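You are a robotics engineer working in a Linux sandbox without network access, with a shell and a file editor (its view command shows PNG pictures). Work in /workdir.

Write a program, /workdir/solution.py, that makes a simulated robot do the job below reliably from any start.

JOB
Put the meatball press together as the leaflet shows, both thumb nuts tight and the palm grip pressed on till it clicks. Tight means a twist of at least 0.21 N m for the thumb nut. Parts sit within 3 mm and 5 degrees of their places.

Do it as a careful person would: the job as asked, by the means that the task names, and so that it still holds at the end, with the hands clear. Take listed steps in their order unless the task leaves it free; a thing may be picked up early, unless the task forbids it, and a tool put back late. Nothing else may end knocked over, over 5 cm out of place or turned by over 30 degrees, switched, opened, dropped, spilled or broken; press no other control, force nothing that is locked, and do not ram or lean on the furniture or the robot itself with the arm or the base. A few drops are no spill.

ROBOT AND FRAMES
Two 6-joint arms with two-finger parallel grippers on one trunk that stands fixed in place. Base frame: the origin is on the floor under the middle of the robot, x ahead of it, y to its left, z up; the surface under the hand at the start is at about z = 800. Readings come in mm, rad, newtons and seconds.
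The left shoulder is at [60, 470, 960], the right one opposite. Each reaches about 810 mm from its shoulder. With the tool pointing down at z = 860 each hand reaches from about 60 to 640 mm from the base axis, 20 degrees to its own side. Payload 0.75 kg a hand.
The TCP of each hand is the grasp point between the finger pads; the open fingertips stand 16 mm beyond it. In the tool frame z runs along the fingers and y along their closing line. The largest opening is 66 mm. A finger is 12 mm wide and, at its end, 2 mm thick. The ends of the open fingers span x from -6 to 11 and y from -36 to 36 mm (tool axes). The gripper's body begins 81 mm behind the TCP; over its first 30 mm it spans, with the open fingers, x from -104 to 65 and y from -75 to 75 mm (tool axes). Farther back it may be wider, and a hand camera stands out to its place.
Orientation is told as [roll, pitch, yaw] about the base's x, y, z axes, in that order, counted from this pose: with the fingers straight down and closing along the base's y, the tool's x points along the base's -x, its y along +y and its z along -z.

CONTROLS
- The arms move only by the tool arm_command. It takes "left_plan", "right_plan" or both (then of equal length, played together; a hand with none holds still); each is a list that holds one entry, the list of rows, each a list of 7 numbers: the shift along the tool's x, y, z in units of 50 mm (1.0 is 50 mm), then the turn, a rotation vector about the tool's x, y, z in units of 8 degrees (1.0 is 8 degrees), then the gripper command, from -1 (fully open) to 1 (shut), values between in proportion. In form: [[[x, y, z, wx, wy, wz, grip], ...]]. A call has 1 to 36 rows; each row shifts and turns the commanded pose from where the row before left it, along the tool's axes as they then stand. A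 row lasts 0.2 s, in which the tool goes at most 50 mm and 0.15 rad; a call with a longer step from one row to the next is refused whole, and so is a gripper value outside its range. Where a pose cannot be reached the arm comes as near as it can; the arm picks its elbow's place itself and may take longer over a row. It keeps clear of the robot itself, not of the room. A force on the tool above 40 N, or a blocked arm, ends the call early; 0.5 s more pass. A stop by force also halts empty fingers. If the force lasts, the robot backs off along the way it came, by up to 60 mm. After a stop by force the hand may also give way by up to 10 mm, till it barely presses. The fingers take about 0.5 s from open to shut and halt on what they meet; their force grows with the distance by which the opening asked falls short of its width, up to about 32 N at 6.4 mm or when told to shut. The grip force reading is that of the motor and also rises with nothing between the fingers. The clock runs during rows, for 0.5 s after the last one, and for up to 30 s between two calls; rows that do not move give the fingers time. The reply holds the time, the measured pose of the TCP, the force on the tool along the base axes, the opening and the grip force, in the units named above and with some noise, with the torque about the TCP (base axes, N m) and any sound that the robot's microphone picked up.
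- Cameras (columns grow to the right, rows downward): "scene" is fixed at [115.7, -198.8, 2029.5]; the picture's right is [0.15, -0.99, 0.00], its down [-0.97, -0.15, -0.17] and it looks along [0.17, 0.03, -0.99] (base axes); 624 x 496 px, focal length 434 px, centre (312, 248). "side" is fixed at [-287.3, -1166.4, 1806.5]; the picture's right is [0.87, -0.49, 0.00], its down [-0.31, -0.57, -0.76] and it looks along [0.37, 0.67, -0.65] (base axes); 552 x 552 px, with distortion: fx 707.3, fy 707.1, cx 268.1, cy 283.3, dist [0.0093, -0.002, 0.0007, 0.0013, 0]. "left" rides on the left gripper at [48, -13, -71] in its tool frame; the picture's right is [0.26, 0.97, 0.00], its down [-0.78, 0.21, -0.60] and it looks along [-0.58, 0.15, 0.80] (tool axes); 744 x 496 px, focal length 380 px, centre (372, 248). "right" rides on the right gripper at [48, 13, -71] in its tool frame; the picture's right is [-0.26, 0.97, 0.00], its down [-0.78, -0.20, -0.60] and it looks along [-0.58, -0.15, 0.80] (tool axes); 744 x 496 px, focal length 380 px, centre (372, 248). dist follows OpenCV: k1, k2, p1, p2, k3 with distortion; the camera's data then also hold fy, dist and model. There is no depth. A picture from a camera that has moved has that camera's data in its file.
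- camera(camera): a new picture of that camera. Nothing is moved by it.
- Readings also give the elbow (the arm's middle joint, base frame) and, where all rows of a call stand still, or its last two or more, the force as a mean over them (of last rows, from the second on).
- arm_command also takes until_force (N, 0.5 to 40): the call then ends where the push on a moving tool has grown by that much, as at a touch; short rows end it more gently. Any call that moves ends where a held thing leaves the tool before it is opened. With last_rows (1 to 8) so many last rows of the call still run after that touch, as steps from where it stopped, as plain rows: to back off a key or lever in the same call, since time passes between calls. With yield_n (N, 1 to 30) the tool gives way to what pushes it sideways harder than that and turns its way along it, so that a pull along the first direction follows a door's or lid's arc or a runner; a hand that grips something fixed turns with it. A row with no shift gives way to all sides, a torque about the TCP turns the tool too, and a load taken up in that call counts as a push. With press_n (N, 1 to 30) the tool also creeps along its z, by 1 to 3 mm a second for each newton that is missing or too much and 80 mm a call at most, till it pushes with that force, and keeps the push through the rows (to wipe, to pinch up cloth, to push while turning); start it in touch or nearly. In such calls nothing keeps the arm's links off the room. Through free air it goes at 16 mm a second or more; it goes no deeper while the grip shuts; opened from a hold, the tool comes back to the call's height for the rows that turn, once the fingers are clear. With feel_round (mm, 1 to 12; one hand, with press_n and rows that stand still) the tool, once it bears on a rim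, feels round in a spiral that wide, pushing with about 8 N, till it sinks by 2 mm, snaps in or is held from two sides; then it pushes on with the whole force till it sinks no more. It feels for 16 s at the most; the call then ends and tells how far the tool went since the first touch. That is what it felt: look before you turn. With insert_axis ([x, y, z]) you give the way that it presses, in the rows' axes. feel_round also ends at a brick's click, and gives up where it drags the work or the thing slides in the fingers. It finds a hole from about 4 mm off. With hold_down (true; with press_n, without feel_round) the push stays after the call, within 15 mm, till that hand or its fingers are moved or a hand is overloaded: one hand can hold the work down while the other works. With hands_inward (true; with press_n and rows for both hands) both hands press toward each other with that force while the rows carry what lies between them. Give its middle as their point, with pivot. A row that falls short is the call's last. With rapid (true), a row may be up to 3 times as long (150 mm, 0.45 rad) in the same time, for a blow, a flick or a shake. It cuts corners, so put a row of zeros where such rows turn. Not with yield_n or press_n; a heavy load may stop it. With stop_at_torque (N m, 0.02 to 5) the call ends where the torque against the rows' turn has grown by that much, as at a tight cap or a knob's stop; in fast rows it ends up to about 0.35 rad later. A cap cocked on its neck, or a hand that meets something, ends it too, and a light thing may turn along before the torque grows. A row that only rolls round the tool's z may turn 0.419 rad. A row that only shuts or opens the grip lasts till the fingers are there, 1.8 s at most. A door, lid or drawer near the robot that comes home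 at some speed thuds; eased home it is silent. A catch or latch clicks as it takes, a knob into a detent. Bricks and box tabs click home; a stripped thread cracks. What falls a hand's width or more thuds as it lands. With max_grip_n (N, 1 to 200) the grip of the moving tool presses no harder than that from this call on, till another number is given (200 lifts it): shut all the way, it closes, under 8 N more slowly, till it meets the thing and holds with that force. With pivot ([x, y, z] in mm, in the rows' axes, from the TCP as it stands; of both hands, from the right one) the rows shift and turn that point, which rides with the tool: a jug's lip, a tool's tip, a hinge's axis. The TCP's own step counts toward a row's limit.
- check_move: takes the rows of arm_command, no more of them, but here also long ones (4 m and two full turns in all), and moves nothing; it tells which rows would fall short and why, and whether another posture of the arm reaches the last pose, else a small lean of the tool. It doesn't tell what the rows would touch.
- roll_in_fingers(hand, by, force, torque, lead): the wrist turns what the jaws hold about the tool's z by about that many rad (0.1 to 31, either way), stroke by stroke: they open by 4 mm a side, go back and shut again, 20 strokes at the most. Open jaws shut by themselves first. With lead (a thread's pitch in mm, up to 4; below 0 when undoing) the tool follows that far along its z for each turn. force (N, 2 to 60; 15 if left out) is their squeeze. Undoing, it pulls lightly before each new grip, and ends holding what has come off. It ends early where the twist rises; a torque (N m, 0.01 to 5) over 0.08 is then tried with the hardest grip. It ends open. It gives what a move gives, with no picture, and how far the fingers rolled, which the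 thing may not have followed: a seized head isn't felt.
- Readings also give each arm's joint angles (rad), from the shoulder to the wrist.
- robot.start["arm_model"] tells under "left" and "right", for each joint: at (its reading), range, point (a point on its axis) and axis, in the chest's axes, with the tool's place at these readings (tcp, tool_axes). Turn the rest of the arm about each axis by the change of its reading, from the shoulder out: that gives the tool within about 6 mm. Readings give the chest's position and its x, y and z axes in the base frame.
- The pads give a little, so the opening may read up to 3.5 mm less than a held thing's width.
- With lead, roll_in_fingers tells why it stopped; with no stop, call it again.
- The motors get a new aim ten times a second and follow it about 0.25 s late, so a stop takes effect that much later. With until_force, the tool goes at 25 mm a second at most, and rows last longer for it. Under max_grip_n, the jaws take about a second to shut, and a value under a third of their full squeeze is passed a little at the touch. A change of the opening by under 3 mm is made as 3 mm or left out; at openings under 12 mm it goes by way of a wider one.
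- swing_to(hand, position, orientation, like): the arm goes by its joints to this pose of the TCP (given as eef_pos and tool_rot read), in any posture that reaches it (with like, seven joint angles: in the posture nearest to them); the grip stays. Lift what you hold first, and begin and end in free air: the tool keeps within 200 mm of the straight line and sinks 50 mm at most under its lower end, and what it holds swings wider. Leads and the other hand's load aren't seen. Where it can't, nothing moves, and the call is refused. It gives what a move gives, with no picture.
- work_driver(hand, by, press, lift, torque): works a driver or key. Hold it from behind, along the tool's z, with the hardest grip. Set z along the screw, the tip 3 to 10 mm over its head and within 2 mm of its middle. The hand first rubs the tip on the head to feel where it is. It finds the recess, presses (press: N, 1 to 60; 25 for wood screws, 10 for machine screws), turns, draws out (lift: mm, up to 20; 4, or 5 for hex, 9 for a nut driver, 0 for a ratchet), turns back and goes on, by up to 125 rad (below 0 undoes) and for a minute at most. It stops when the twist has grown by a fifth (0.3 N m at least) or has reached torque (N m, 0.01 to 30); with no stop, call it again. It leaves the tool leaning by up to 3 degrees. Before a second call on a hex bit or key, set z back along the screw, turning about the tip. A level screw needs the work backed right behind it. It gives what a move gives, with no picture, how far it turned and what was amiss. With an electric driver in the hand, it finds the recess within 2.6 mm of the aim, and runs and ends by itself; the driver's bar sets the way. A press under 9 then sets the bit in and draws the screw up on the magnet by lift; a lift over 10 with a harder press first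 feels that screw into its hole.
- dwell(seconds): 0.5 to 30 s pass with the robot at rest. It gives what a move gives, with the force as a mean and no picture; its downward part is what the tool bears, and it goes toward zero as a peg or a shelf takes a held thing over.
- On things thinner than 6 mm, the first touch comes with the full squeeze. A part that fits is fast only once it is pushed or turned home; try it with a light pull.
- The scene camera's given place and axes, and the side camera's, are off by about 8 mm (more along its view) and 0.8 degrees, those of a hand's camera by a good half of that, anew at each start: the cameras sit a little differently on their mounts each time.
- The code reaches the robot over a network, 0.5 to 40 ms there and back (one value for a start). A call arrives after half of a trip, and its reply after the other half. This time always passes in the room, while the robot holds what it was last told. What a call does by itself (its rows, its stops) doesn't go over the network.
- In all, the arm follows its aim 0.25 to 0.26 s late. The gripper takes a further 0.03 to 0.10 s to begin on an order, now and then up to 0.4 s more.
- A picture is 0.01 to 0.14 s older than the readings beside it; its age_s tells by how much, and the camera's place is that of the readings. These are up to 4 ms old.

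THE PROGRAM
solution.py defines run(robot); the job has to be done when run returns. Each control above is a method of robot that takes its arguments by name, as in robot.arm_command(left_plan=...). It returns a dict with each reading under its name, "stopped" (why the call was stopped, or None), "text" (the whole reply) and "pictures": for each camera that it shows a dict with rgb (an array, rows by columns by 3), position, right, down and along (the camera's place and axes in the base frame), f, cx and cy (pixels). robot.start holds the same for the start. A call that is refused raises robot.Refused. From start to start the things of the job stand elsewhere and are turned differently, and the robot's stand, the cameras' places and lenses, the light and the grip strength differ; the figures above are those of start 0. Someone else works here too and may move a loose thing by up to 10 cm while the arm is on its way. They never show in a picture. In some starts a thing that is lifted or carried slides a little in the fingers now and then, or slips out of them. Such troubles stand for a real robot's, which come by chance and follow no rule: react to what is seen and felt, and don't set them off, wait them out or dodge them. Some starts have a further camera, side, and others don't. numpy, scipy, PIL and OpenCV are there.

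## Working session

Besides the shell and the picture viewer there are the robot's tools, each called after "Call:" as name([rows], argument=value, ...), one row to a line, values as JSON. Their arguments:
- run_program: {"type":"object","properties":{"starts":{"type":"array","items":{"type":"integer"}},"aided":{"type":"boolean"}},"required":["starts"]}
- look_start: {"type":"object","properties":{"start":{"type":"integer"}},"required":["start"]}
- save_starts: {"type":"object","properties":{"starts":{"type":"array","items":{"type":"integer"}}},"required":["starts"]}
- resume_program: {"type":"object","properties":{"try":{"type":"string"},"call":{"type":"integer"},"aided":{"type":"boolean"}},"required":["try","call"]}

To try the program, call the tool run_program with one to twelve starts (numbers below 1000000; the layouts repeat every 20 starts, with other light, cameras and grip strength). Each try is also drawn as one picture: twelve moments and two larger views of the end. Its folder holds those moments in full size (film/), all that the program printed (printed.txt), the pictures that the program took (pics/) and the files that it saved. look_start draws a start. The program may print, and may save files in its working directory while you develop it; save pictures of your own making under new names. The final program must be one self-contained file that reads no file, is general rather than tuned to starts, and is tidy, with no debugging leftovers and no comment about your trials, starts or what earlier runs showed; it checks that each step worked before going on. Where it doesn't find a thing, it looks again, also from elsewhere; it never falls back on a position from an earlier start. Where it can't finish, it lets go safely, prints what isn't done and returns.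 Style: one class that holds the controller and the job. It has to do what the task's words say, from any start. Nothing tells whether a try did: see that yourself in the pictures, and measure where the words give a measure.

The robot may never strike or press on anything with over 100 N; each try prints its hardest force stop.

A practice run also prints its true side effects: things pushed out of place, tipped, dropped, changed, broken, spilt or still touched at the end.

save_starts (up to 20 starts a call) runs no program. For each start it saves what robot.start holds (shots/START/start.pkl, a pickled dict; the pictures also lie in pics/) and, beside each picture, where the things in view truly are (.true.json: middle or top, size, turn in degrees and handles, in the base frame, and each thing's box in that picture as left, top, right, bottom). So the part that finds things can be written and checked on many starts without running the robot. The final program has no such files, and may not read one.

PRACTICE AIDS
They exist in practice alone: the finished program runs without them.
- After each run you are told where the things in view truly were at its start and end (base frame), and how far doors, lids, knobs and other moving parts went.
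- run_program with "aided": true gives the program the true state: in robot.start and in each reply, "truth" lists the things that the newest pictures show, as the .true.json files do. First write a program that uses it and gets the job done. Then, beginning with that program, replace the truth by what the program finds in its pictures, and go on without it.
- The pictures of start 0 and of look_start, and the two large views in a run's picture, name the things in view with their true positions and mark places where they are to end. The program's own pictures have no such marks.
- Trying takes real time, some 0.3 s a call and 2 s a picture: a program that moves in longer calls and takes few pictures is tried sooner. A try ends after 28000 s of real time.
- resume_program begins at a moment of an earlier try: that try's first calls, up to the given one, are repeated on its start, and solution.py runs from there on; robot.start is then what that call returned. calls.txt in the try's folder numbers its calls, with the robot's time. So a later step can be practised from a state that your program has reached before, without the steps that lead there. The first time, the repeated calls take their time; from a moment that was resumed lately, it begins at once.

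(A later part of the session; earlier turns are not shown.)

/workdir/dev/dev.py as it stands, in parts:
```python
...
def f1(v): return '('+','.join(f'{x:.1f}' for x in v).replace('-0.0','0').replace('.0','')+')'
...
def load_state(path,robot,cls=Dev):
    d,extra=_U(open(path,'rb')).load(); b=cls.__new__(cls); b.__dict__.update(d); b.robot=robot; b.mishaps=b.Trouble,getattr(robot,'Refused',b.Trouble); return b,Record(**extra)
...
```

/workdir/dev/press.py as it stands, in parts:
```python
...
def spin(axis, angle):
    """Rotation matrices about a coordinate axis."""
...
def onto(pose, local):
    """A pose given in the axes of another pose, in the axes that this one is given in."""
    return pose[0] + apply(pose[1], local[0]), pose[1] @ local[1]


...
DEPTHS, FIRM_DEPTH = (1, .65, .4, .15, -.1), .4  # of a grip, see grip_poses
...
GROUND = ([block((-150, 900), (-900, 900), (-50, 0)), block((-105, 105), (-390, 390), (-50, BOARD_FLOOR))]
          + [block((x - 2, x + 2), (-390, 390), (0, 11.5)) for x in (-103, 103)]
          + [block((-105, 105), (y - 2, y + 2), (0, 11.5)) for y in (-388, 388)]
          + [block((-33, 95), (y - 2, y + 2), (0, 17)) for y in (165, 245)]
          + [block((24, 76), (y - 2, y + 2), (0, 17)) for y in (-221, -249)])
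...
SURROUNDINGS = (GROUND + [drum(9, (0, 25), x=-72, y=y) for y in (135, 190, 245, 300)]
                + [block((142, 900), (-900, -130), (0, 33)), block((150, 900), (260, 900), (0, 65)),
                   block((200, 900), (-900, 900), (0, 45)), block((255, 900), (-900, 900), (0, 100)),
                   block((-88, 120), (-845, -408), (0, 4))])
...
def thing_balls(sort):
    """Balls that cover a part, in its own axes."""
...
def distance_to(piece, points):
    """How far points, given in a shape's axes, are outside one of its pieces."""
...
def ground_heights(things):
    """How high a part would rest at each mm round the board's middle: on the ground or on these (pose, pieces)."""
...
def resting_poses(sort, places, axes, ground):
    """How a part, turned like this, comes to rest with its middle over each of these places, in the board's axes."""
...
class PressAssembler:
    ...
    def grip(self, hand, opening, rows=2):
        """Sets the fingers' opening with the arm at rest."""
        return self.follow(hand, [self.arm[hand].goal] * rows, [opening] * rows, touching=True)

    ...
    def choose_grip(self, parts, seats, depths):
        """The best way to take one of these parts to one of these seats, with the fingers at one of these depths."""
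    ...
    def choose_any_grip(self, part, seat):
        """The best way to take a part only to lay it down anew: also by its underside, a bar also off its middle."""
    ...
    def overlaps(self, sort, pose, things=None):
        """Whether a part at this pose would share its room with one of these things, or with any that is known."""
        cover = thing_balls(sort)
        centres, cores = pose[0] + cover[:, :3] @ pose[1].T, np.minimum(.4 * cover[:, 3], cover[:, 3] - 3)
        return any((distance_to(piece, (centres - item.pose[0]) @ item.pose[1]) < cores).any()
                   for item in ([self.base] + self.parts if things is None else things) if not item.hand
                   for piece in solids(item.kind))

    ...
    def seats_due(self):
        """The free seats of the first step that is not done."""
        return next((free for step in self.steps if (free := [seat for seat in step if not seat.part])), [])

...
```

```bash
cd /workdir; sed -n 1401,1770p solution.py
```

```text
            self.loosen([part], [1.5, .7, 1.5, .02, .04, .02], PAD)

    def look(self, hand, *wanted):
        """Takes a picture and fits the base, the board, the parts nearby and at last the wanted things to it."""
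        view = self.view_from(hand)
        if not self.arm[hand].held:
            self.observe_fingers([view])
        self.cover_fingers(view)
        for each in HANDS:
            self.forget_play(each, self.joints(each))
        eye = self.eye_pose(hand)[0]
        others = [part for part in self.parts if not part.hand and not any(part is item for item in wanted)
                  and np.linalg.norm(part.pose[0] - eye) < 330]
        self.base.fit = self.observe(view, self.base)
        if self.base.fit.count > 40 and not self.base.fit.good:
            self.base.fit = self.observe(view, self.base, wary=True)
        for item in [self.board] + others:
            item.fit = self.observe(view, item)
        for item in wanted:
            item.fit = self.observe(view, item, wary=True)
        return view

    # ------------------------------------------------------------ finding things

    def likely_places(self, sort, lean, views, low, high):
        """The resting poses with this lean (degrees), within a stretch of the board, that suit the views best."""
        lying = lean % 180 > 0
        step = np.clip(sort.radius / 7, 2.5 + lying, 6)
        cell, span = 22 * step, max(sort.radius, lying * sort.height / 2)
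        period = 2 * np.pi if lying and not sort.reversible else np.pi
        yaws = np.arange(0, period, 1.3 * step / span) if lying or not sort.round else [0.]
        square = np.stack(np.meshgrid(*[np.arange(0, cell - 1, step)] * 2), -1).reshape(-1, 2)
        press = [self.base] + [part for part in self.parts if part.seat]
        ground = ground_heights([(onto(inverse(self.board.pose), item.pose),
                                  [piece for piece in solids(item.kind) if piece.half[0] > 12]) for item in press])
        found = []
        for corner in product(np.arange(low[0], high[0], cell), np.arange(low[1], high[1], cell)):
            places = corner + square[(corner + square <= high).all(1)]
            middle = onto(self.board.pose, (np.r_[places.mean(0), sort.height / 2], np.eye(3)))[0]
            seeing = [view for view in views if in_view(view, middle, cell / 3)
                      and np.linalg.norm(view.eye[0] - middle) < 480 + cell / 2]
            for yaw in yaws if seeing else ():
                axes = spin(2, yaw) @ spin(1, np.radians(lean))
                poses = onto(self.board.pose, resting_poses(sort, places, axes, ground))
                total, shown = np.sum([contrast(view, sort, poses, .6 * step) for view in seeing], 0)
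                scores = total / (shown + .5)
                found += [(scores[i], poses[0][i], poses[1][i]) for i in np.argsort(-scores)[:12]]
        best, apart = [], max(.7 * span, 12)
        for score, position, axes in sorted(found, key=lambda entry: -entry[0]):
            if score > .08 and len(best) < 12 and all(np.linalg.norm(position - other[0]) > apart for other in best):
                best.append((position, axes))
        return best

    def candidates(self, sort, views, poses):
        """Fits of a sort of part to the views, from each of these poses. In rating one, each view may be a bit off."""
        fits, model, blockers = [], partial(outline, sort), self.blockers()
        for pose in poses:
            lean = .01 + .07 * (pose[1][2, 2] < .999 or not sort.round or abs(pose[0][2] - self.base.pose[0][2]) > 1)
            shift, yaw = 2 + sort.radius / 25, .001 if sort.round and abs(pose[1][2, 2]) > .8 else .05
            prior = np.diag([shift, shift, 30 * lean, lean, lean, yaw])**2
            near = [view for view in views if np.linalg.norm(view.eye[0] - pose[0]) < 520]
            fit = best_alignment(near, model, pose, prior, blockers, self.rng)
            if fit.quality > .1:
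                fit.kind, fit.pose, fit.hand = sort, twisted(pose, fit.twist), None
                singly = [align([view], model, fit.pose, VIEW_DOUBT, blockers, self.rng) for view in near]
                support, count = np.sum([(each.support - each.surprise / 2, each.count) for each in singly], 0)
                misses = sum(other is sort and np.linalg.norm(place - fit.pose[0]) < 12 for other, place in self.misses)
                middle = (fit.pose[0] + fit.pose[1] @ sort.middle - self.board.pose[0]) @ self.board.pose[1]
                change = self.changes[np.linalg.norm((TABLE_GRID - middle)[..., :2], axis=2) < 7].max(initial=0)
                hint = np.clip(.7 * change - .05, 0, .14)
                fit.merit = support / (count + 30) - fit.surprise / 400 - .06 * misses + hint
                fit.evidence = (fit.merit - .15) * np.sqrt(count)
                fits += [fit] * bool(has_its_colour(near, singly))
        return fits

    def overlaps(self, sort, pose, things=None):
        """Whether a part at this pose would share its room with one of these things, or with any that is known."""
        cover = thing_balls(sort)
        centres, cores = pose[0] + cover[:, :3] @ pose[1].T, np.minimum(.4 * cover[:, 3], cover[:, 3] - 3)
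        return any((distance_to(piece, (centres - item.pose[0]) @ item.pose[1]) < cores).any()
                   for item in ([self.base] + self.parts if things is None else things) if not item.hand
                   for piece in solids(item.kind))

    def find(self, views, least, fallen=False, low=(-140, -425), high=(155, 440)):
        """Adds the unknown parts that the views show within a stretch of the board: standing, or also fallen."""
        for view in views:
            view.eye = self.eye_pose(view.hand, view.angles)
        fits = []
        for sort in {sort.name: sort for sort in self.unknown_parts()}.values():
            poses = [pose for lean in (0, *sort.lies * fallen)
                     for pose in self.likely_places(sort, lean, views, low, high)]
            fits += [fit for fit in self.candidates(sort, views, poses) if not self.overlaps(fit.kind, fit.pose)]
            for seat in self.seats_due() if fallen and self.seats_due()[0].kind is sort else ():
                poses = [raised(self.seat_pose(seat), rise) for rise in np.arange(-seat.sinks, seat.drop + 4, 5)]
                fits += [fit for fit in self.candidates(sort, views, poses) if self.over(fit.pose, seat)]
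        added = []
        fits = [fit for fit in fits if not any(rival.kind is fit.kind and rival.evidence > fit.evidence
                                               and self.overlaps(fit.kind, fit.pose, [rival]) for rival in fits)]
        for fit in sorted(fits, key=lambda fit: -fit.merit):
            missing = any(sort is fit.kind for sort in self.unknown_parts())
            if fit.merit > least and missing and not self.overlaps(fit.kind, fit.pose, added):
                spreads = np.sqrt(fit.spread.diagonal()) + [1, 1, .2, 0, 0, .005]
                added.append(self.new_thing(fit.kind, fit.pose, spreads))
                self.parts.append(added[-1])
        self.unseen = [UNSEEN_PARTS] if self.unknown_parts() else []

    def study(self, views):
        """Learns from the first views how the arms truly stand, and where the base and the board are."""
        for hand in HANDS:
            self.observe_fingers([view for view in views if view.hand == hand])
        for view in views:
            self.cover_fingers(view)
            self.forget_play(view.hand, view.angles)
            for item in (self.base, self.board):
                self.observe(view, item)

    def tour(self, hand, stops, take_view):
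        """Takes a hand's camera to these stops (see SURVEY) and yields its views."""
        for x, y, distance, slope, swing, roll, opening in stops:
            target = onto(self.board.pose, (np.array([x, y * SIDE[hand], 20]), np.eye(3)))[0]
            bearing = bearing_of(target - SHOULDER[hand]) + swing * SIDE[hand]
            angles = self.viewpoint(hand, target, distance, slope, bearing, roll * SIDE[hand], self.parts)
            if angles is not None:
                self.travel(hand, angles, opening)
                yield take_view(hand)

    def overview(self, view):
        """The looks, and last the density of edges, that the fixed camera shows all over the table round the board."""
        spots = project(view, TABLE_GRID, self.first_sight.eye).astype(np.float32)
        density = np.sqrt(view.tensor[..., 0] + view.tensor[..., 2]) / view.tensor[..., 3]
        layers = [*view.maps[[PLAIN, RED, BRASS, BLACK]], density]
        return np.array([cv2.remap(layer, spots, None, cv2.INTER_LINEAR) for layer in layers])

    def arrivals(self):
        """Up to two points, in the board's axes, where the fixed camera shows something new that is no known thing."""
        first = self.first_sight
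        change = self.overview(prepare(self.robot.camera(camera=first.camera)['pictures'][first.camera])) - first.layers
        busier = cv2.GaussianBlur(change[-1], (0, 0), 4) > -.005
        strength = cv2.GaussianBlur(np.abs(change[:-1]).max(0), (0, 0), 2) * busier
        for item in [self.base] + self.parts:
            position, axes = onto(inverse(self.board.pose), item.pose)
            hits = first_hit(solids(item.kind), (first.eye[0] - position) @ axes,
                             (TABLE_GRID.reshape(-1, 3) - position) @ axes, 16)
            strength[np.isfinite(hits).reshape(strength.shape)] = 0
        points, self.changes = [], strength.copy()
        while strength.max() > .12 and len(points) < 2:
            points.append(TABLE_GRID.reshape(-1, 3)[strength.argmax()])
            strength[np.linalg.norm(TABLE_GRID - points[-1], axis=2) < 80] = 0
        return points

    def survey(self):
        """Finds the board, the base and the loose parts."""
        self.board = self.new_thing(BOARD, None, [3, 3, .05, 1e-4, 1e-4, .005])
        self.base = self.new_thing(BASE, None, [3, 3, .1, 3e-4, 3e-4, .02])
        self.board.pose = rectangle_in(prepare(self.robot.start['pictures']['scene']), BOARD, *BOARD_REGION)[0]
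        self.base.pose = raised(self.board.pose, BOARD_FLOOR)
        for hand in HANDS:
            self.park(hand)
        for camera in [name for name in ('scene', 'side') if name in self.robot.start['pictures']]:
            view = prepare(self.robot.camera(camera=camera)['pictures'][camera])
            board, blue = rectangle_in(view, BOARD, *BOARD_REGION)
            base, red = rectangle_in(view, BASE, board[0] + UP * BOARD_FLOOR, (60, 300))
            if min(blue, red) > .2:
                self.board.pose, self.base.pose = board, base
                self.first_sight = Record(camera=camera, eye=onto(inverse(board), view.eye), layers=None)
                self.first_sight.layers = self.overview(view)
                break
        else:
            raise self.Trouble('the base on its board was not found')
        self.loosen([self.board, self.base], [15, 15, 0, 0, 0, .014])
        views = []
        for hand in HANDS:
            views += self.tour(hand, SURVEY, self.view_from)
            self.park(hand)
        self.study(views)
        self.find(views, .2)

    def unknown_parts(self):
        """The sort of each part whose whereabouts are not known."""
        sorts = [seat.kind for step in self.steps for seat in step]
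        for part in self.parts:
            sorts.pop([sort.name for sort in sorts].index(part.kind.name))
        return sorts

    def seats_due(self):
        """The free seats of the first step that is not done."""
        return next((free for step in self.steps if (free := [seat for seat in step if not seat.part])), [])

    def over(self, pose, seat):
        """Whether a part at this pose is in line with a seat."""
        return np.linalg.norm((pose[0] - self.seat_pose(seat)[0])[:2]) < 7 and lean_of(pose[1]) < 25

    def sits(self, pose, seat):
        """Whether a part at this pose is down on a seat."""
        miss = pose[0] - self.seat_pose(seat)[0] + UP * seat.sinks
        return np.hypot(*miss[:2]) < 3.5 and miss[2] < 2.5 and lean_of(pose[1]) < (8 if seat.kind is RING else 4.5)

    def forget(self, part):
        """Gives up a part's place; the search for it will begin there."""
        self.last_known = (self.pose_of(part)[0] - self.board.pose[0]) @ self.board.pose[1]
        self.parts = [other for other in self.parts if other is not part]
        if part.hand:
            self.arm[part.hand].held = None

    def search(self):
        """Looks for unknown parts: where something has turned up, where one last was, behind the press, all over."""
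        def finds(hand, stops, least, *limits, afresh=False):
            self.park(OTHER[hand])
            latest = list(self.tour(hand, stops, self.look))
            views.extend(latest)
            self.find(latest if afresh else views, least, True, *limits)
            return not self.unseen

        for hand in HANDS:
            self.park(hand)
        views, self.unseen = [], [UNSEEN_PARTS]
        for (x, y, _), reach in [(point, 55) for point in self.arrivals()] + [(self.last_known, 130)]:
            nearest = 'left' if y > 0 else 'right'
            stops = [(x - 40, abs(y), 300, 70, 0, 0, FULL_OPENING)]
            stops += [(x - 30, abs(y), 260, 45, .6 * side, .3 * side, FULL_OPENING) for side in (1, -1)]
            if finds(nearest, stops, .3, (max(x - reach, -160), y - reach), (x + reach, y + reach)):
                return
        x, y, _ = (self.base.pose[0] - self.board.pose[0]) @ self.board.pose[1]
        for hand in (nearest, OTHER[nearest]):
            stops = [(x + 55, y * SIDE[hand], 220, *way, 0, FULL_OPENING) for way in ((35, -.9), (70, -1.5))]
            if finds(hand, stops, .22, (x + 10, y - 120), (x + 130, y + 120), afresh=True):
                return
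        if not (finds(nearest, SURVEY, .3) or finds(OTHER[nearest], SURVEY, .17)):
            raise self.Trouble('not found: ' + ', '.join(sort.name for sort in self.unknown_parts()))

    # ------------------------------------------------------------ taking a part

    def holds(self, hand, sort):
        """Whether the shut fingers stand as far apart as this sort of part is wide."""
        return -min(5.5, .7 * sort.width) < self.width(hand) - sort.width < 8

    def confirm_hold(self, plan):
        """Checks that the part is still in the fingers."""
        if not self.holds(plan.hand, plan.part.kind):
            self.forget(plan.part)
            raise self.Trouble(f'the {plan.part.kind.name} is not in the fingers')

    def pinch(self, hand, sort, pose):
        """Takes a part lightly by its edge: lower if the fingers miss it, higher if they catch something else too."""
        opening = self.arm[hand].opening
        for _ in range(5):
            self.grip(hand, sort.width - 2.5, 4)
            caught = self.width(hand) > sort.width + 2
            if not caught and self.reply[hand + '_grip_force'] > 4:
                return
            self.grip(hand, opening, 3)
            pose = raised(pose, 1.5 if caught else -1.5)
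            self.settle(hand, pose, across=1, along=.6)
        raise self.Trouble(f'the fingers find no hold on the {sort.name}')

    def take(self, plan, lightly=False):
        """Grips a part."""
        hand, part, sort = plan.hand, plan.part, plan.part.kind
        part.pose = plan.origin
        self.park(OTHER[hand])
        opening = min(sort.width + 14, FULL_OPENING)
        self.travel(hand, self.reach(hand, backed(onto(part.pose, plan.grip), APPROACH)), opening)
        self.loosen([part], [1, 1, .2, .003, .003, .01])
        self.look(hand, part)
        self.misses.append((sort, part.pose[0]))
        if part.fit.count and not part.fit.good:
            self.forget(part)
            raise self.Trouble(f'the {sort.name} is not where it was')
        self.settle(hand, backed(onto(part.pose, plan.grip), APPROACH), across=2.5, along=2.5)
        self.slide(hand, onto(part.pose, plan.grip), 8)
        self.look(hand, part)
        self.settle(hand, onto(part.pose, plan.grip), across=1, along=1)
        if lightly:
            self.pinch(hand, sort, onto(part.pose, plan.grip))
        else:
            self.grip(hand, 0, 4)
        self.arm[hand].goal, plan.origin = self.joints(hand), part.pose
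        position, axes = onto(inverse(self.tool_pose(hand)), part.pose)
        position[1] = sort.offset - axes[1, 2] * sort.grip_at
        self.reset(part, (position, axes), [1.5, .7, 1.5, .02, .04, .02], about=PAD)
        part.hand, self.arm[hand].held = hand, part
        self.confirm_hold(plan)
        self.misses.pop()

    def inspect(self, plan, hands):
        """Measures, through these hands' cameras, how a part lies in the fingers and how it stands to the press."""
        self.confirm_hold(plan)
        self.loosen([plan.part], [.6, .15, .6, .005, .02, .005], PAD)
        views = [self.look(hand) for hand in hands]
        self.retrace(plan.part, views)
        for view in views:
            plan.part.fit = self.observe(view, plan.part)

    # ------------------------------------------------------------ fitting it

    def height(self, part):
        """How far a part's underside is above that of the base."""
        return self.pose_of(part)[0][2] - self.base.pose[0][2]

    def aim(self, plan, height):
        """The tool's pose with the held part upright at this height, in line with the thing that guides it."""
        point = onto(plan.guide.pose, (np.array([0, plan.seat.y, height - self.height(plan.guide)]), np.eye(3)))[0]
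        return onto((point, self.base.pose[1] @ spin(2, plan.yaw)), inverse(plan.part.pose))

    def free_aim(self, plan, height):
        """The aim, provided that the hand has room there; for that the ring, which rights itself, may be tipped."""
        hand, part = plan.hand, plan.part
        tips, skip = (np.radians(np.arange(-8, 9)), [plan.guide]) if part.kind is RING else (np.zeros(1), [])
        pivot, swings = part.pose[0] + part.pose[1] @ part.kind.middle, spin(1, tips)
        positions, axes = onto(self.aim(plan, height), (pivot - swings @ pivot, swings))
        gaps = self.clearance(hand, self.readings_for(hand, positions, axes), self.width(hand), skip=skip, others=())
        best = np.argmax(np.minimum(gaps, 3) - 20 * np.abs(tips))
        if gaps[best] < -2:
            raise self.Trouble(f'the hand has no room, as the {part.kind.name} now lies in the fingers')
        return positions[best], axes[best]

    def allow_for_touch(self):
        """The press stands loose and its parts have play, so each touch may shift them."""
        fitted = [part for part in self.parts if part.seat]
        self.loosen([self.base] + fitted, [1.2, 1.2, 0, 0, 0, .012])
        for part in fitted:
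            self.loosen([part], [.3, .3, .1, .004, .004, 0 if part.kind.round else .004])

    def lift(self, plan):
        """Raises a part that has just been gripped as far as there is room, outwards if it lies under a plate."""
        hand, steps, way = plan.hand, np.arange(0, 46, 9), UP
        pose, across = self.pose_of(plan.part), self.base.pose[1][:, 0]
        plates = [part for part in self.parts if part.seat and not part.kind.round]
        if any(self.overlaps(plan.part.kind, raised(pose, step), plates) for step in steps[1:]):
            way = .4 * UP + across * np.sign((pose[0] - self.base.pose[0]) @ across)
        position, axes = self.tool_pose(hand)
        angles = self.readings_for(hand, position + np.outer(steps, way), np.broadcast_to(axes, (len(steps), 3, 3)))
        gaps = self.clearance(hand, angles, self.width(hand))
        self.slide(hand, (position + way * steps[np.cumprod(gaps > min(gaps[0], 3) - 2).sum() - 1], axes), 8)
        self.inspect(plan, [hand])

    def bring(self, plan):
        """Carries a part to above its seat, unless it is there, and has the other hand watch from the side."""
        hand, seat, part = plan.hand, plan.seat, plan.part
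        plan.guide, plan.watchers = self.guide(seat.gates[0][0]), [hand]
        if self.over(self.pose_of(part), seat):
            plan.yaw = self.yaw_on_base(part)
        else:
            self.lift(plan)
            yaws = np.radians(np.arange(0, 360, 5 if part.kind.round else 180))
            costs = self.rate_placings(hand, part, seat, onto((np.zeros(3), spin(2, yaws)), inverse(part.pose)))
            if np.isinf(costs.min()):
                raise self.Trouble(f'the {part.kind.name} cannot be fitted as it lies in the fingers')
            plan.yaw = yaws[costs.argmin()]
            entry = seat.z + seat.drop
            above = np.array([self.readings_for(hand, *self.aim(plan, entry + rise)) for rise in (26, 20, 14)])
            self.travel(hand, above[np.argmax(np.minimum(self.clearance(hand, above, self.width(hand), part), 8))])
        stages = [self.arm[hand].goal]
        stages += [self.reach(hand, self.aim(plan, seat.z + share * seat.drop)) for share in (.5, 0)]
        target = self.seat_pose(seat)[0] + UP * (.35 * seat.drop + 8)
        across = bearing_of(self.tool_pose(hand)[1][:, 2]) + SIDE[hand] * np.pi / 2
        natural = bearing_of(target - SHOULDER[OTHER[hand]])
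        bearing = natural + .5 * wrap(across - natural, np.pi)
        angles = self.viewpoint(OTHER[hand], target, 190 + .4 * seat.drop, 25, bearing, 0, [self.base], stages)
        if angles is not None:
            self.travel(OTHER[hand], angles, FULL_OPENING)
            plan.watchers = [OTHER[hand], hand]
        self.inspect(plan, plan.watchers)

    def yaw_on_base(self, part):
        """How a part is turned on the base; for one that spans the posts, the nearest way that it fits."""
        yaw = bearing_of(self.pose_of(part)[1][:, 0] @ self.base.pose[1])
        return yaw if part.kind.round else yaw - wrap(yaw, np.pi)

    def line_up(self, plan, height):
```

```bash
cd /workdir; sed -n 1771,2106p solution.py
```

```text
        """Brings a held part over its guide, by sight."""
        ends = [0] if plan.part.kind.round else POSTS
        for _ in range(3):
            points = [onto(plan.part.pose, (np.array([0, y, 0]), np.eye(3)))[0] for y in ends]
            pose = self.free_aim(plan, height)
            miss = self.miss(plan.hand, pose, points)
            self.settle(plan.hand, pose, points, .5 + .2 * (len(ends) - 1), 1)
            if (miss < [1.5, 12]).all():
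                return
            self.inspect(plan, plan.watchers)

    def wiggle(self, plan, start, end, radius):
        """Lowers a held part from one height to another: straight, or in three circles of this radius."""
        rows = np.arange(1, 27 if radius else 10)
        swell = np.minimum(np.minimum(rows, rows[-1] - rows) / 3, 1)[:, None]
        circles = spin(2, rows * 2 * np.pi / 8)[..., 0] * radius * swell
        position, axes = self.aim(plan, start)
        descent = np.minimum(rows / (rows[-1] - 1), 1)[:, None] * (self.aim(plan, end)[0] - position)
        path = self.reach(plan.hand, (position + circles + descent, np.broadcast_to(axes, (len(rows), 3, 3))))
        self.follow(plan.hand, path, touching=True)
        self.allow_for_touch()
        self.confirm_hold(plan)

    def relax(self, hand):
        """Takes the load off whatever the tool touches."""
        self.slide(hand, raised(self.tool_pose(hand), .5), touching=True)

    def thread(self, plan, entry):
        """Gets a held part onto or into its guide, which begins at this height."""
        enough = max(entry - 4, plan.seat.z + 2.5)
        for _ in range(4):
            self.line_up(plan, entry + 4)
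            for above, below, radius in ((4, 8, 0), (2, 9, 2), (2, 10, 3.5)):
                self.wiggle(plan, entry + above, max(entry - below, plan.seat.z - 5), radius)
                if self.height(plan.part) < enough:
                    break
            else:
                self.slide(plan.hand, raised(self.tool_pose(plan.hand), max(entry + 6 - self.height(plan.part), 2)), 5)
            self.inspect(plan, plan.watchers)
            if self.height(plan.part) < enough:
                return
        raise self.Trouble(f'the {plan.part.kind.name} does not go on')

    def lower(self, plan):
        """Takes a held part down to its seat; the ring, with a finger inside it, only to where it slips on."""
        seat, part = plan.seat, plan.part
        if part.kind is RING:
            for count, rise in enumerate((4, 0, 0)):
                if count:
                    self.inspect(plan, plan.watchers)
                if not part.fit.good:
                    raise self.Trouble('the seal ring has swung round in the fingers')
                fingertips = (FINGER_RIDGE[2:4] - part.pose[0]) @ part.pose[1][:, 2]
                self.line_up(plan, max(seat.z, seat.gates[0][1] + .7 - fingertips.min()) + rise)
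            return
        for sort, entry in seat.gates:
            plan.guide = self.guide(sort)
            if self.height(part) > entry + 20:
                self.slide(plan.hand, self.aim(plan, entry + 7), 5)
                self.inspect(plan, plan.watchers)
            if self.height(part) > entry - 4:
                self.thread(plan, entry)
        if self.height(part) > seat.z + 1.5:
            self.slide(plan.hand, self.aim(plan, seat.z - 4), 7, touching=True)
            self.allow_for_touch()
            self.confirm_hold(plan)
        for radius in (1.2, 2.5):
            if self.height(part) > seat.z + 2.5:
                self.wiggle(plan, self.height(part), max(self.height(part) - 12, seat.z - 5), radius)
        if self.height(part) > seat.z + 2.5:
            self.inspect(plan, plan.watchers)
        if self.height(part) > seat.z + 2.5:
            raise self.Trouble(f'the {part.kind.name} sticks above its seat')

    def centre(self, plan):
        """Moves a part, within its seat's play, onto the base's axis, so that the stack's plays do not add up."""
        plan.guide = self.base
        self.settle(plan.hand, self.aim(plan, plan.seat.z + 1.5), [plan.part.pose[0]], .8, 1.5)

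    def let_go(self, hand, pose, spreads):
        """Opens the fingers round a part, which then has about this pose, and draws the hand back."""
        part = self.arm[hand].held
        self.relax(hand)
        self.grip(hand, min(part.kind.width + 9, FULL_OPENING), 3)
        self.arm[hand].held = part.hand = None
        self.reset(part, pose, spreads, self.base)
        self.back_off(hand)

    def release(self, plan):
        """Leaves a part on its seat, and looks whether it has stayed there."""
        part, seat = plan.part, plan.seat
        pose = self.seat_pose(seat)[0] - UP * seat.sinks, self.base.pose[1] @ spin(2, plan.yaw)
        self.let_go(plan.hand, pose, [.8, .8, .7, .01, .01, .008])
        part.seat = seat
        self.allow_for_touch()
        support = count = 0
        for hand in plan.watchers:
            self.look(hand, part)
            support, count = support + part.fit.support, count + part.fit.count
        if support < (.55 if part.kind is RING else .13) * (count - 30):
            self.forget(part)
            raise self.Trouble(f'the {part.kind.name} has not stayed on its seat')
        if not self.sits(part.pose, seat) and part.kind is not PALM_GRIP:
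            part.seat = None
            raise self.Trouble(f'the {part.kind.name} is not down on its seat')
        seat.part = part

    def put_aside(self, plan):
        """Lifts a held part clear and lays it on the board; one that may topple there has to be found anew."""
        hand, part, seat = plan.hand, plan.part, plan.seat
        clear = seat.z + seat.drop + 14 if self.over(self.pose_of(part), seat) else 40
        if self.height(part) < clear - 8:
            self.slide(hand, raised(self.tool_pose(hand), clear - self.height(part)), 6)
        self.park(OTHER[hand])
        pose = self.choose_resting_place(hand)
        self.travel(hand, self.reach(hand, raised(pose, 35)))
        self.inspect(plan, [hand])
        self.slide(hand, pose, 5)
        self.settle(hand, pose, across=3, along=1.5)
        self.let_go(hand, self.pose_of(part), [2, 2, 1, .02, .02, .03])
        if lean_of(part.pose[1]) > 8:
            self.forget(part)

    def nudge(self, plan, shift):
        """Pinches a part lightly, shifts it over the ground and leaves it there."""
        hand = plan.hand
        self.take(plan, lightly=True)
        position, axes = self.tool_pose(hand)
        self.slide(hand, (position + UP + shift, axes), 3)
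        self.settle(hand, (position + shift, axes), across=3, along=1)
        self.let_go(hand, self.pose_of(plan.part), [3, 3, .5, .01, .01, .05])

    def back_off(self, hand):
        """Draws an open hand away from what is between its fingers: backwards, or else more upwards."""
        position, axes = self.tool_pose(hand)
        options = []
        for back, rise in ((45, 3), (40, 15), (30, 30), (15, 40), (25, 3), (0, 45), (0, 20)):
            way = UP * rise - axes[:, 2] * back
            positions = position + np.outer([.2, .4, .7, 1], way)
            angles = self.readings_for(hand, positions, np.broadcast_to(axes, (len(positions), 3, 3)))
            gaps = self.clearance(hand, angles, self.width(hand))
            options.append((min(gaps.min(), 1) + min(gaps[-1], 6) / 6 - len(options) / 4, way))
        self.slide(hand, (position + max(options, key=lambda option: option[0])[1], axes), 8)

    def press_home(self, plan):
        """Pushes the held palm grip down, ever harder, till it clicks."""
        self.relax(plan.hand)
        place = self.arm[plan.hand].goal
        for push in np.arange(8, 44, 3):
            moved = self.follow(plan.hand, [place] * 3, touching=True, push=push)
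            clicked = any(word in self.reply['text'].partition('heard:')[2] for word in ('snap', 'click'))
            if clicked or not moved:
                break
        self.follow(plan.hand, [self.joints(plan.hand)] * 4, touching=True)
        if not clicked:
            raise self.Trouble('the palm grip does not click')

    # ------------------------------------------------------------ tightening the nuts

    def on_nut(self, nut, height, headings, tilt):
        """Tool poses that grip a nut, at this height on its post, from these headings."""
        headings = np.asarray(headings, float)
        grips = self.grip_poses(NUT, headings, np.full(headings.shape, tilt), np.zeros(headings.shape))
        return onto(self.base.pose, (grips[0] + [0, nut.seat.y, 0] + np.multiply.outer(height, UP), grips[1]))

    def choose_strokes(self, nut):
        """The hand, the tilt and the headings for the longest and easiest strokes on a nut."""
        headings, best = np.radians(np.arange(180, -181, -6)), Record(cost=np.inf)
        for hand, tilt in product(HANDS, np.radians([28, 35, 45])):
            stages = [(*backed(self.on_nut(nut, height, headings, tilt), back), 42)
                      for height, back in ((NUT_HOME, 0), (nut.seat.z, 20))]
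            costs = self.rate_poses(hand, stages, [nut])
            for steps in (5, 4, 3, 2):
                windows = np.lib.stride_tricks.sliding_window_view(costs, 4 * steps + 1)
                cost = windows.mean(1) + .5 * windows.max(1) + 12 / steps + ((np.degrees(tilt) - NUT.tilt) / 12)**2
                if cost.min() < best.cost:
                    best = Record(cost=cost.min(), hand=hand, tilt=tilt, height=nut.seat.z, snug=False, free=[],
                                  headings=headings[cost.argmin():][:4 * steps + 1:4])
        if np.isinf(best.cost):
            raise self.Trouble('no hand can turn the thumb nut')
        return best

    def swing(self, nut, start, end):
        """Turns the hand round a nut from one heading to another, and tells the twist (N m) against tightening."""
        strokes = nut.strokes
        share = np.r_[eased(int(1 + abs(end - start) / .1)), 1]
        poses = self.on_nut(nut, strokes.height, start + share * (end - start), strokes.tilt)
        self.follow(strokes.hand, self.reach(strokes.hand, poses), touching=True)
        lever = (self.tool_pose(strokes.hand)[0] - self.seat_pose(nut.seat)[0]) / 1000
        return self.reply[strokes.hand + '_moment'][2] + np.cross(lever, self.reply[strokes.hand + '_force'])[2]

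    def stroke(self, nut):
        """Grips a nut, turns it on and lets go. Tells whether it is tight."""
        strokes, hand = nut.strokes, nut.strokes.hand
        self.settle(hand, self.on_nut(nut, strokes.height, strokes.headings[0], strokes.tilt), across=.8, along=1)
        self.grip(hand, 0, 4)
        if not self.holds(hand, NUT):
            raise self.Trouble('the fingers missed the thumb nut')
        heading, twists, rise = strokes.headings[0], [], 0.
        while heading > strokes.headings[-1] + .01 and rise < NUT_TWIST:
            ahead = strokes.headings[strokes.headings < heading - .01]
            wanted = heading - .08 if rise > .1 or strokes.snug else ahead[0]
            twists.append(self.swing(nut, heading, wanted))
            heading = wanted
            if len(strokes.free) > 1:
                rise = twists[-1] - np.interp(-heading, -strokes.headings[1:], np.median(strokes.free, 0))
        strokes.snug = rise > .1
        if len(twists) == len(strokes.headings) - 1 and not strokes.snug:
            strokes.free.append(twists)
        sunk = THREAD_PITCH * (strokes.headings[0] - heading) / (2 * np.pi)
        strokes.height = max(strokes.height - sunk, NUT_HOME + .3)
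        self.grip(hand, 42)
        if rise < NUT_TWIST:
            self.swing(nut, heading, strokes.headings[0])
        self.arm[hand].goal = self.joints(hand)
        return rise >= NUT_TWIST

    def tighten(self, nut):
        """Runs a nut down its post, stroke by stroke, till it is tight."""
        if not hasattr(nut, 'strokes'):
            nut.strokes = self.choose_strokes(nut)
        strokes, hand = nut.strokes, nut.strokes.hand
        self.park(OTHER[hand])
        first = self.on_nut(nut, strokes.height, strokes.headings[0], strokes.tilt)
        self.travel(hand, self.reach(hand, backed(first, 40)), 42)
        self.look(hand, nut)
        self.slide(hand, self.on_nut(nut, strokes.height, strokes.headings[0], strokes.tilt))
        for count in range(int(60 / np.ptp(strokes.headings))):
            if count % 5 == 0:
                self.look(hand, nut)
            tight = self.stroke(nut)
            self.allow_for_touch()
            pose = raised(self.seat_pose(nut.seat), strokes.height - nut.seat.z)
            self.reset(nut, pose, [.4, .4, .7, .01, .01, 0], self.base)
            if tight:
                return self.back_off(hand)
        raise self.Trouble('a thumb nut does not get tight')

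    # ------------------------------------------------------------ the job

    def fit_part(self):
        """Fits a loose part to a seat that is due; one that lies too awkwardly for that is first laid down anew."""
        if self.unknown_parts():
            self.search()
        seats = self.seats_due()
        parts = [part for part in self.parts if part.kind is seats[0].kind and not part.seat]
        for part, seat in product(parts, seats):
            if self.sits(part.pose, seat) and part.kind is not PALM_GRIP:
                part.seat, seat.part = seat, part
                return
            if self.over(part.pose, seat):
                parts, seats = [part], [seat]
        plan = self.choose_grip(parts, seats, DEPTHS[:1])
        if plan.cost > 15:
            plan = self.choose_grip(parts, seats, DEPTHS)
        if plan.strain > 14:
            easiest = self.choose_any_grip(getattr(plan, 'part', parts[0]), seats[0])
            plan = easiest if easiest.cost + 5 < plan.strain else plan
        if np.isinf(plan.cost):
            self.misses.append((parts[0].kind, parts[0].pose[0]))
            self.forget(parts[0])
            raise self.Trouble(f'there is no way to grip the {seats[0].kind.name}')
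        self.tried.append(plan)
        if plan.depth < FIRM_DEPTH and self.height(plan.part) < 50 and (shift := self.choose_shift(plan)) is not None:
            self.nudge(plan, shift)
            raise self.Trouble(f'the {seats[0].kind.name} had to be shifted to make room for the fingers')
        self.take(plan)
        if not plan.direct:
            raise self.Trouble(f'the {seats[0].kind.name} has to be laid down anew')
        self.bring(plan)
        self.lower(plan)
        if any(seats[0].kind is sort for sort in (CUP, DIE, BARREL)):
            self.centre(plan)
        if seats[0].kind is PALM_GRIP:
            self.press_home(plan)
        self.release(plan)

    def recover(self):
        """Frees the hands after a step that went wrong."""
        if self.base:
            self.allow_for_touch()
        for hand in HANDS:
            part = self.arm[hand].held
            if part and self.holds(hand, part.kind):
                self.put_aside(self.tried[-1])
                continue
            if part:
                self.forget(part)
            if self.clearance(hand, self.joints(hand)[None], self.width(hand))[0] < 5:
                self.grip(hand, min(self.width(hand) + 10, FULL_OPENING))
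                self.back_off(hand)

    def attempt(self, action, *arguments):
        """Does a step, and does it anew where it goes wrong."""
        for count in range(ATTEMPTS):
            try:
                if count:
                    self.recover()
                return action(*arguments)
            except self.mishaps as trouble:
                print('Trouble:', trouble)
        raise self.Trouble(f'a step went wrong {ATTEMPTS} times')

    def assemble(self):
        """Finds the things and goes through the leaflet's steps."""
        self.attempt(self.survey)
        for step in self.steps:
            while not all(seat.part for seat in step):
                self.tried = []
                self.attempt(self.fit_part)
            if step[0].kind is NUT and not self.tight:
                for seat in step + step[:1]:
                    self.attempt(self.tighten, seat.part)
                self.tight = True

    def withdraw(self):
        """Sets down what a hand still holds, and takes both hands away."""
        self.recover()
        for hand in HANDS:
            self.park(hand)

    def work(self):
        """Does the job, clears the hands and tells what is not done."""
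        for stage in (self.assemble, partial(self.attempt, self.withdraw)):
            try:
                stage()
            except self.Trouble as trouble:
                print('Giving up:', trouble)
        undone = [f'fitting the {seat.kind.name}' for step in self.steps for seat in step if not seat.part]
        undone += ['tightening the thumb nuts'] * (not self.tight)
        print('Not done: ' + ', '.join(undone) if undone else 'The press is put together.')


def run(robot):
    """Puts the meatball press together."""
    PressAssembler(robot).work()
```

```bash
cd /workdir/dev; cat t_any.py | head -60; cat dev.py | head -120; ls ../runs | tail -20
```

```text
from off import *
import io,contextlib
for spec in sys.argv[1:]:
    run,n=spec.split(':'); R=Run(run); n=min(k for k in (int(f.split('_')[-1][:-4]) for f in glob.glob(R.dir+'/find_*.pkl')) if k>=int(n))
    with contextlib.redirect_stdout(io.StringIO()): b,e,views=R.find(n); b.find(views,*e.a)
    p=b.parts[-1]; seats=b.seats_due(); t0=time.time(); a=b.choose_grip([p],seats,DEPTHS); c=b.choose_any_grip(p,seats[0])
    print(spec,p.kind.name,f1((p.pose[0]-b.base.pose[0])@b.base.pose[1]),f'direct {a.cost:.1f} any {c.cost:.1f}',*([c.hand,f1(c.grip[0]),f1(c.grip[1][:,2])] if c.cost<1e9 else []),f'{time.time()-t0:.0f}s')
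import pickle,time,sys,traceback,os
from press import *
import press
np.set_printoptions(precision=1,suppress=True,linewidth=200)
KINDS={'catch cup':CUP,'short spacer':SHORT_SPACER,'cradle plate':CRADLE,'brass die':DIE,'seal ring':RING,'press barrel':BARREL,'press plunger':PLUNGER,'long spacer':LONG_SPACER,'bridge bar':BRIDGE,'thumb nut':NUT,'palm grip':PALM_GRIP}
def _kinds(): return {k:v for k,v in vars(press).items() if isinstance(v,Record) and hasattr(v,'shape') and hasattr(v,'mass')}
class _P(pickle.Pickler):
    def persistent_id(s,o):
        if isinstance(o,Record) and hasattr(o,'mass'):
            for k,v in _kinds().items():
                if v is o: return k
class _U(pickle.Unpickler):
    def persistent_load(s,k): return _kinds()[k]
def f1(v): return '('+','.join(f'{x:.1f}' for x in v).replace('-0.0','0').replace('.0','')+')'
class Tap:
    def __init__(s,robot,n=0): s.r=robot; s.start=robot.start; s.Refused=robot.Refused; s.n=n; s.log=[]; s.truth=robot.start.get('truth',[]); s.last=None
    def __getattr__(s,k):
        def f(**a):
            s.n+=1; r=getattr(s.r,k)(**a)
            if k=='camera': s.last=r
            s.log.append((s.n,k,a,{**r,'pictures':{c:{x:y for x,y in p.items() if x!='rgb'} for c,p in r.get('pictures',{}).items()}}))
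            if r.get('truth'): s.truth=r['truth']
            if r.get('stopped'): print(f'  #{s.n} STOPPED',r['stopped'])
            if 'heard' in r.get('text',''): print(f'  #{s.n} HEARD',r['text'].partition('heard:')[2][:60].split('\n')[0])
            return r
        return f
class Dev(PressAssembler):
    saving=True
    def save(s,name,**extra):
        if s.saving:
            with open(name,'wb') as f: _P(f).dump(({k:v for k,v in s.__dict__.items() if k not in ('robot','mishaps','survey')},extra))
    def error(s,item):
        T=s.robot.truth; b=[t for t in T if t['name']=='press base']
        if b: s.tb=b[0]
        c=[t for t in T if KINDS.get(t['name']) is item.kind]
        if not c or not hasattr(s,'tb'): return ''
        P,R=s.pose_of(item); mine=(P+R[:,2]*item.kind.height/2-s.base.pose[0])@s.base.pose[1]
        rel=[(np.array(t['centre'])-[*s.tb['centre'][:2],809])@spin(2,np.radians(s.tb['yaw']+90)) for t in c]
        i=np.argmin([np.linalg.norm(r-mine) for r in rel])
        return f'at{f1(mine)} e{f1(mine-rel[i])} t{np.degrees(np.arccos(min(R[2,2],1))):.0f}/{c[i]["tilt"]}'
    def look(s,hand,*wanted):
        n=s.robot.n+2; s.save(f'look_{n}.pkl',hand=hand,wanted=wanted or getattr(s,'inspecting',())); t0=time.time()
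        v=super().look(hand,*wanted)
        q=lambda f:f'{f.quality*100:.0f}/{f.support:.0f}/s{f.surprise:.0f}'+('' if f.good else '!') if f.count else '-'
        bad=[f'{p.kind.name}:{q(p.fit)}' for p in s.parts if hasattr(p,'fit') and p.fit.count>25 and not p.fit.good and not any(p is w for w in wanted) and getattr(p.fit,'told',0)==0]
        for p in s.parts:
            if hasattr(p,'fit'): p.fit.told=1
        print(f'  #{n} {hand[0]} B{q(s.base.fit)}',*[f'{q(w.fit)} {s.error(w)}' for w in wanted],*bad,flush=True)
        return v
    def retrace(s,part,views):
        before=part.pose; super().retrace(part,views)
        if part.pose is not before: print(f'  SLID #{s.robot.n} {part.kind.name} by {np.linalg.norm(part.pose[0]-before[0]):.0f} turn {np.degrees(np.linalg.norm(turn_vector(part.pose[1]@before[1].T))):.0f}')
    def inspect(s,plan,hands):
        s.inspecting=(plan.part,)
        try: super().inspect(plan,hands)
        finally: s.inspecting=()
        f=plan.part.fit; print(f'      held {f.quality*100:.0f}/{f.support:.0f}/s{f.surprise:.0f}'+('' if f.good else '!'),s.error(plan.part),flush=True)
    def arrivals(s):
        s.save(f'arrivals_{s.robot.n+1}.pkl'); r=super().arrivals(); T=s.robot.truth; b=[t for t in T if t['name']=='draining board']
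        loose=[(t['name'],(np.array(t['centre'])-b[0]['centre'])[:2]) for t in T if b and any(k is KINDS.get(t['name']) for k in s.unknown_parts())] if b else []
        print(f'  ARRIVED #{s.robot.n}',*map(f1,r),'true',*[f1(v) for _,v in loose],flush=True); return r
    def centre(s,plan):
        loc=lambda:f1((s.pose_of(plan.part)[0]-s.base.pose[0])@s.base.pose[1]); a=loc(); n=s.robot.n; super().centre(plan); s.state(plan.hand,f'centre {a}->{loc()} in {s.robot.n-n}')
    def view_from(s,hand):
        v=super().view_from(hand); v.n=s.robot.n; return v
    def state(s,h,tag):
        r=s.reply; print(f'  #{s.robot.n} {tag} F{f1(r[h+"_force"])} w{r[h+"_grip_width"]}',flush=True)
    def wiggle(s,plan,start,end,radius):
        super().wiggle(plan,start,end,radius); s.state(plan.hand,f'wiggle {radius} to {end:.0f}: {s.height(plan.part):.1f}')
    def release(s,plan):
        s.state(plan.hand,f'release at {s.height(plan.part):.1f}'); super().release(plan)
    def take(s,plan,**k):
        z=plan.grip[1][:,2]; style=np.degrees([bearing_of(z),np.arccos(-z[2]),np.pi*(plan.grip[1][2,0]>1e-6)])
        print(f'== {plan.part.kind.name} {plan.hand} {f1(style)} y{plan.seat.y:.0f} cost {plan.cost:.1f} #{s.robot.n} t{s.reply["time"]:.0f} real {time.time()-T0:.0f}',f'd{plan.depth}',k or '',flush=True); super().take(plan,**k); s.state(plan.hand,f'gripped {s.reply[plan.hand+"_grip_force"]} N')
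    def fit_part(s):
        s.save(f'state_{s.robot.n}.pkl'); super().fit_part()
    def tighten(s,nut):
        s.save(f'state_{s.robot.n}.pkl'); print(f'== tighten y{nut.seat.y} #{s.robot.n} real {time.time()-T0:.0f}'); super().tighten(nut); print('   ',nut.strokes.hand,np.degrees(nut.strokes.tilt),np.degrees(nut.strokes.headings))
    def swing(s,nut,a,b):
        t=super().swing(nut,a,b)
        if b<a: s.tw.append(t)
        return t
    def stroke(s,nut):
        s.tw=[]; r=super().stroke(nut); c=[t for t in s.robot.truth if t['name']=='thumb nut' and abs(t['centre'][1]-nut.pose[0][1])<30]
        print(f'    #{s.robot.n}',' '.join(f'{t*100:.0f}' for t in s.tw),*[(t['foot_top_z'][0]-809,t['yaw']) for t in c],f'{nut.strokes.height:.1f}',flush=True); return r
    def candidates(s,*a):
        f=super().candidates(*a); FITS.extend(f); return f
    def find(s,views,*a):
        s.save(f'find_{s.robot.n}.pkl',views=[Record(n=v.n,hand=v.hand,angles=v.angles,opening=v.opening,balls=v.balls) for v in views],a=a)
        n=len(s.parts); FITS.clear(); super().find(views,*a); t=s.robot.truth
        if n==0: s.robot.truth=s.robot.start.get('truth',[])
        for p in s.parts[n:]: print('  FOUND' if n else '  found',p.kind.name,max(f'{f.merit:.2f}' for f in FITS if f.pose is p.pose),s.error(p))
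        s.robot.truth=t; print('  missing',[k.name for k in s.unknown_parts()],f'real {time.time()-T0:.0f}',flush=True)
FITS=[]
T0=time.time()
def load_state(path,robot,cls=Dev):
    d,extra=_U(open(path,'rb')).load(); b=cls.__new__(cls); b.__dict__.update(d); b.robot=robot; b.mishaps=b.Trouble,getattr(robot,'Refused',b.Trouble); return b,Record(**extra)
def guarded(f,n=0):
    def run(robot):
        t=Tap(robot,n); out=sys.stdout; sys.stdout=open('trace.txt','w',buffering=1)
        try: f(t)
        except Exception: traceback.print_exc(file=sys.stdout,limit=-3)
        print(f'end #{t.n} real {time.time()-T0:.0f}'); pickle.dump(t.log,open('log.pkl','wb')); sys.stdout=out
        for l in open('trace.txt'):
            if any(k in l for k in ('Trouble','Error','FOUND','end #','Giving','Not done','together','DROP','ARRIVED')) and 'raise' not in l: print(l.strip()[:120])
    return run
run=guarded(lambda t:Dev(t).work())
def resumed(path,n):
    def f(t):
        b,_=load_state(f'/workdir/runs/{path}/state_{n}.pkl',t); b.reply=t.start; b.survey=lambda:None; b.work()
    return guarded(f,n)
class Clumsy(Dev):
    """drops parts on purpose in mid-carry"""
    share=.3
    def tighten(s,nut): pass
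    def bring(s,plan):
        if not hasattr(s,'dice'): s.dice=np.random.default_rng(int(abs(sum(s.robot.start['left_eef_pos'])*10))); s.dropped=[]
        s.armed=plan.part.kind.name not in s.dropped and len(s.tried)==1 and s.dice.random()<s.share
        try: super().bring(plan)
        finally: s.armed=False
040_start31
040_start51
041_start217
041_start218
041_start219
041_start220
041_start221
041_start231
042_start221
042_start231
043_start221
044_start231
045_start231
046_start231
047_start44
047_start45
047_start46
047_start47
047_start48
047_start49
```

```bash
cd /workdir/dev; export OPENBLAS_NUM_THREADS=1; ls ../runs/042_start221 | grep state | tr '\n' ' '; grep -n '^==' ../runs/042_start221/trace.txt | cut -c1-70
cat > t_lie.py <<'E'
from dev import *
import glob
run,n=sys.argv[1:3]
b,_=load_state(f'/workdir/runs/{run}/state_{n}.pkl',None)
seats=b.seats_due(); sort=seats[0].kind; p=[p for p in b.parts if p.kind is sort and not p.seat][0]; print(sort.name)
rng=np.random.default_rng(1); ground=ground_heights([]); res=[]
while len(res)<int(sys.argv[3]):
    xy=rng.uniform([-100,110],[-30,330]); yaw=rng.uniform(0,2*np.pi)
    P,R=resting_poses(sort,xy[None],spin(2,yaw)@spin(1,np.pi/2),ground); pose=onto(b.board.pose,(P[0],R[0]))
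    cover=thing_balls(sort); c=P[0]+cover[:,:3]@R[0].T
    if any((distance_to(q,c)<9).any() for q in SURROUNDINGS[len(GROUND):len(GROUND)+4]): continue
    if b.overlaps(sort,pose,[b.base]+[q for q in b.parts if q is not p]): continue
    p.pose=pose; b.tried=[]
    a=b.choose_grip([p],seats,DEPTHS); c=b.choose_any_grip(p,seats[0]); res.append((a.cost,c.cost))
    print(f1(xy),f'{np.degrees(yaw):.0f} direct {a.cost:.1f} any {c.cost:.1f}',*([c.hand,f1(c.grip[0])] if c.cost<1e9 else []),flush=True)
E
```

```text
state_163.pkl state_227.pkl state_286.pkl state_381.pkl state_47.pkl state_478.pkl state_95.pkl 16:== catch cup left (-120,40,0) y0 cost 3.5 #47 t68 real 166 d1 
36:== short spacer left (80,55,0) y-62 cost 4.4 #95 t178 real 352 d1 
63:== short spacer left (80,50,180) y62 cost 4.7 #163 t270 real 517 d1
89:== cradle plate left (-175,45,0) y0 cost 4.6 #227 t360 real 684 d1 
113:== brass die right (120,45,0) y0 cost 3.4 #286 t465 real 883 d1 
151:== seal ring right (-70,20,180) y0 cost 8.1 #381 t616 real 1225 d1
```

```bash
cd /workdir/dev; export OPENBLAS_NUM_THREADS=1; for r in ../runs/0[34]*; do if grep -q '^== long spacer' $r/trace.txt 2>/dev/null && ls $r/state_* >/dev/null 2>&1; then echo $r $(grep '^== long spacer' $r/trace.txt | head -2 | grep -o '#[0-9]*'); fi; done | tail -8
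```

```text
../runs/036_start104 #511 #567
../runs/036_start111 #542 #595
../runs/037_start111 #591 #642
../runs/037_start116 #529 #587
../runs/037_start119 #567 #662
../runs/037_start131 #527 #584
../runs/037_start151 #495 #550
../runs/037_start171 #510 #567
```

```bash
cd /workdir/dev; export OPENBLAS_NUM_THREADS=1; (time python3 t_lie.py 037_start151 495 20) 2>&1 | tail -26
```

```text
long spacer
(-98.1,275.8) 194 direct 7.3 any 8.1 left (-8.3,0,66.9)
(-80.4,216.7) 353 direct 12.2 any 15.5 left (-5.7,0,71.1)
(-97.2,226.3) 165 direct 6.0 any 7.1 left (-6.6,1.2,63.3)
(-95.6,251.1) 307 direct 11.9 any 31.1 left (-9.1,0,77)
(-44.9,152.2) 289 direct 21.7 any inf
(-86.6,127.9) 308 direct 9.6 any 28.0 left (-12.7,-2.2,66.1)
(-49.6,293.8) 101 direct 35.3 any 30.2 left (-6.4,0,77.2)
(-88.5,192.5) 114 direct 11.1 any 13.5 left (-4,0,72)
(-99.6,167.7) 152 direct 7.8 any 8.4 left (-8.2,1.4,66.9)
(-94.9,166.7) 275 direct 17.7 any 32.5 left (-11.2,-6.5,66.1)
(-51.1,138.3) 135 direct 16.2 any 21.0 left (-11.4,0,65.7)
(-92.3,154.7) 102 direct 13.3 any 18.5 left (-7.3,4.2,68.6)
(-40.7,137.4) 264 direct inf any 22.2 left (-9.5,0,60.4)
(-73.3,220.8) 6 direct 12.9 any 18.4 left (-7.2,0,70)
(-47.6,207.4) 75 direct 47.5 any 30.0 left (-11.3,4.1,68.3)
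(-74.6,277.4) 10 direct 17.2 any 25.9 left (-10.2,0,65.3)
(-91.1,159) 202 direct 7.6 any 10.0 left (-3.3,-1.2,67.9)
(-94.7,321.8) 194 direct 10.4 any 11.8 left (-7.2,4.2,66.9)
(-97.6,151.1) 243 direct 6.7 any 3.6 left (-1.3,-0.2,68.7)
(-73,114.4) 29 direct 11.4 any 10.8 left (-5.1,0,74.5)

real	2m41.448s
user	2m40.677s
sys	0m0.708s
```

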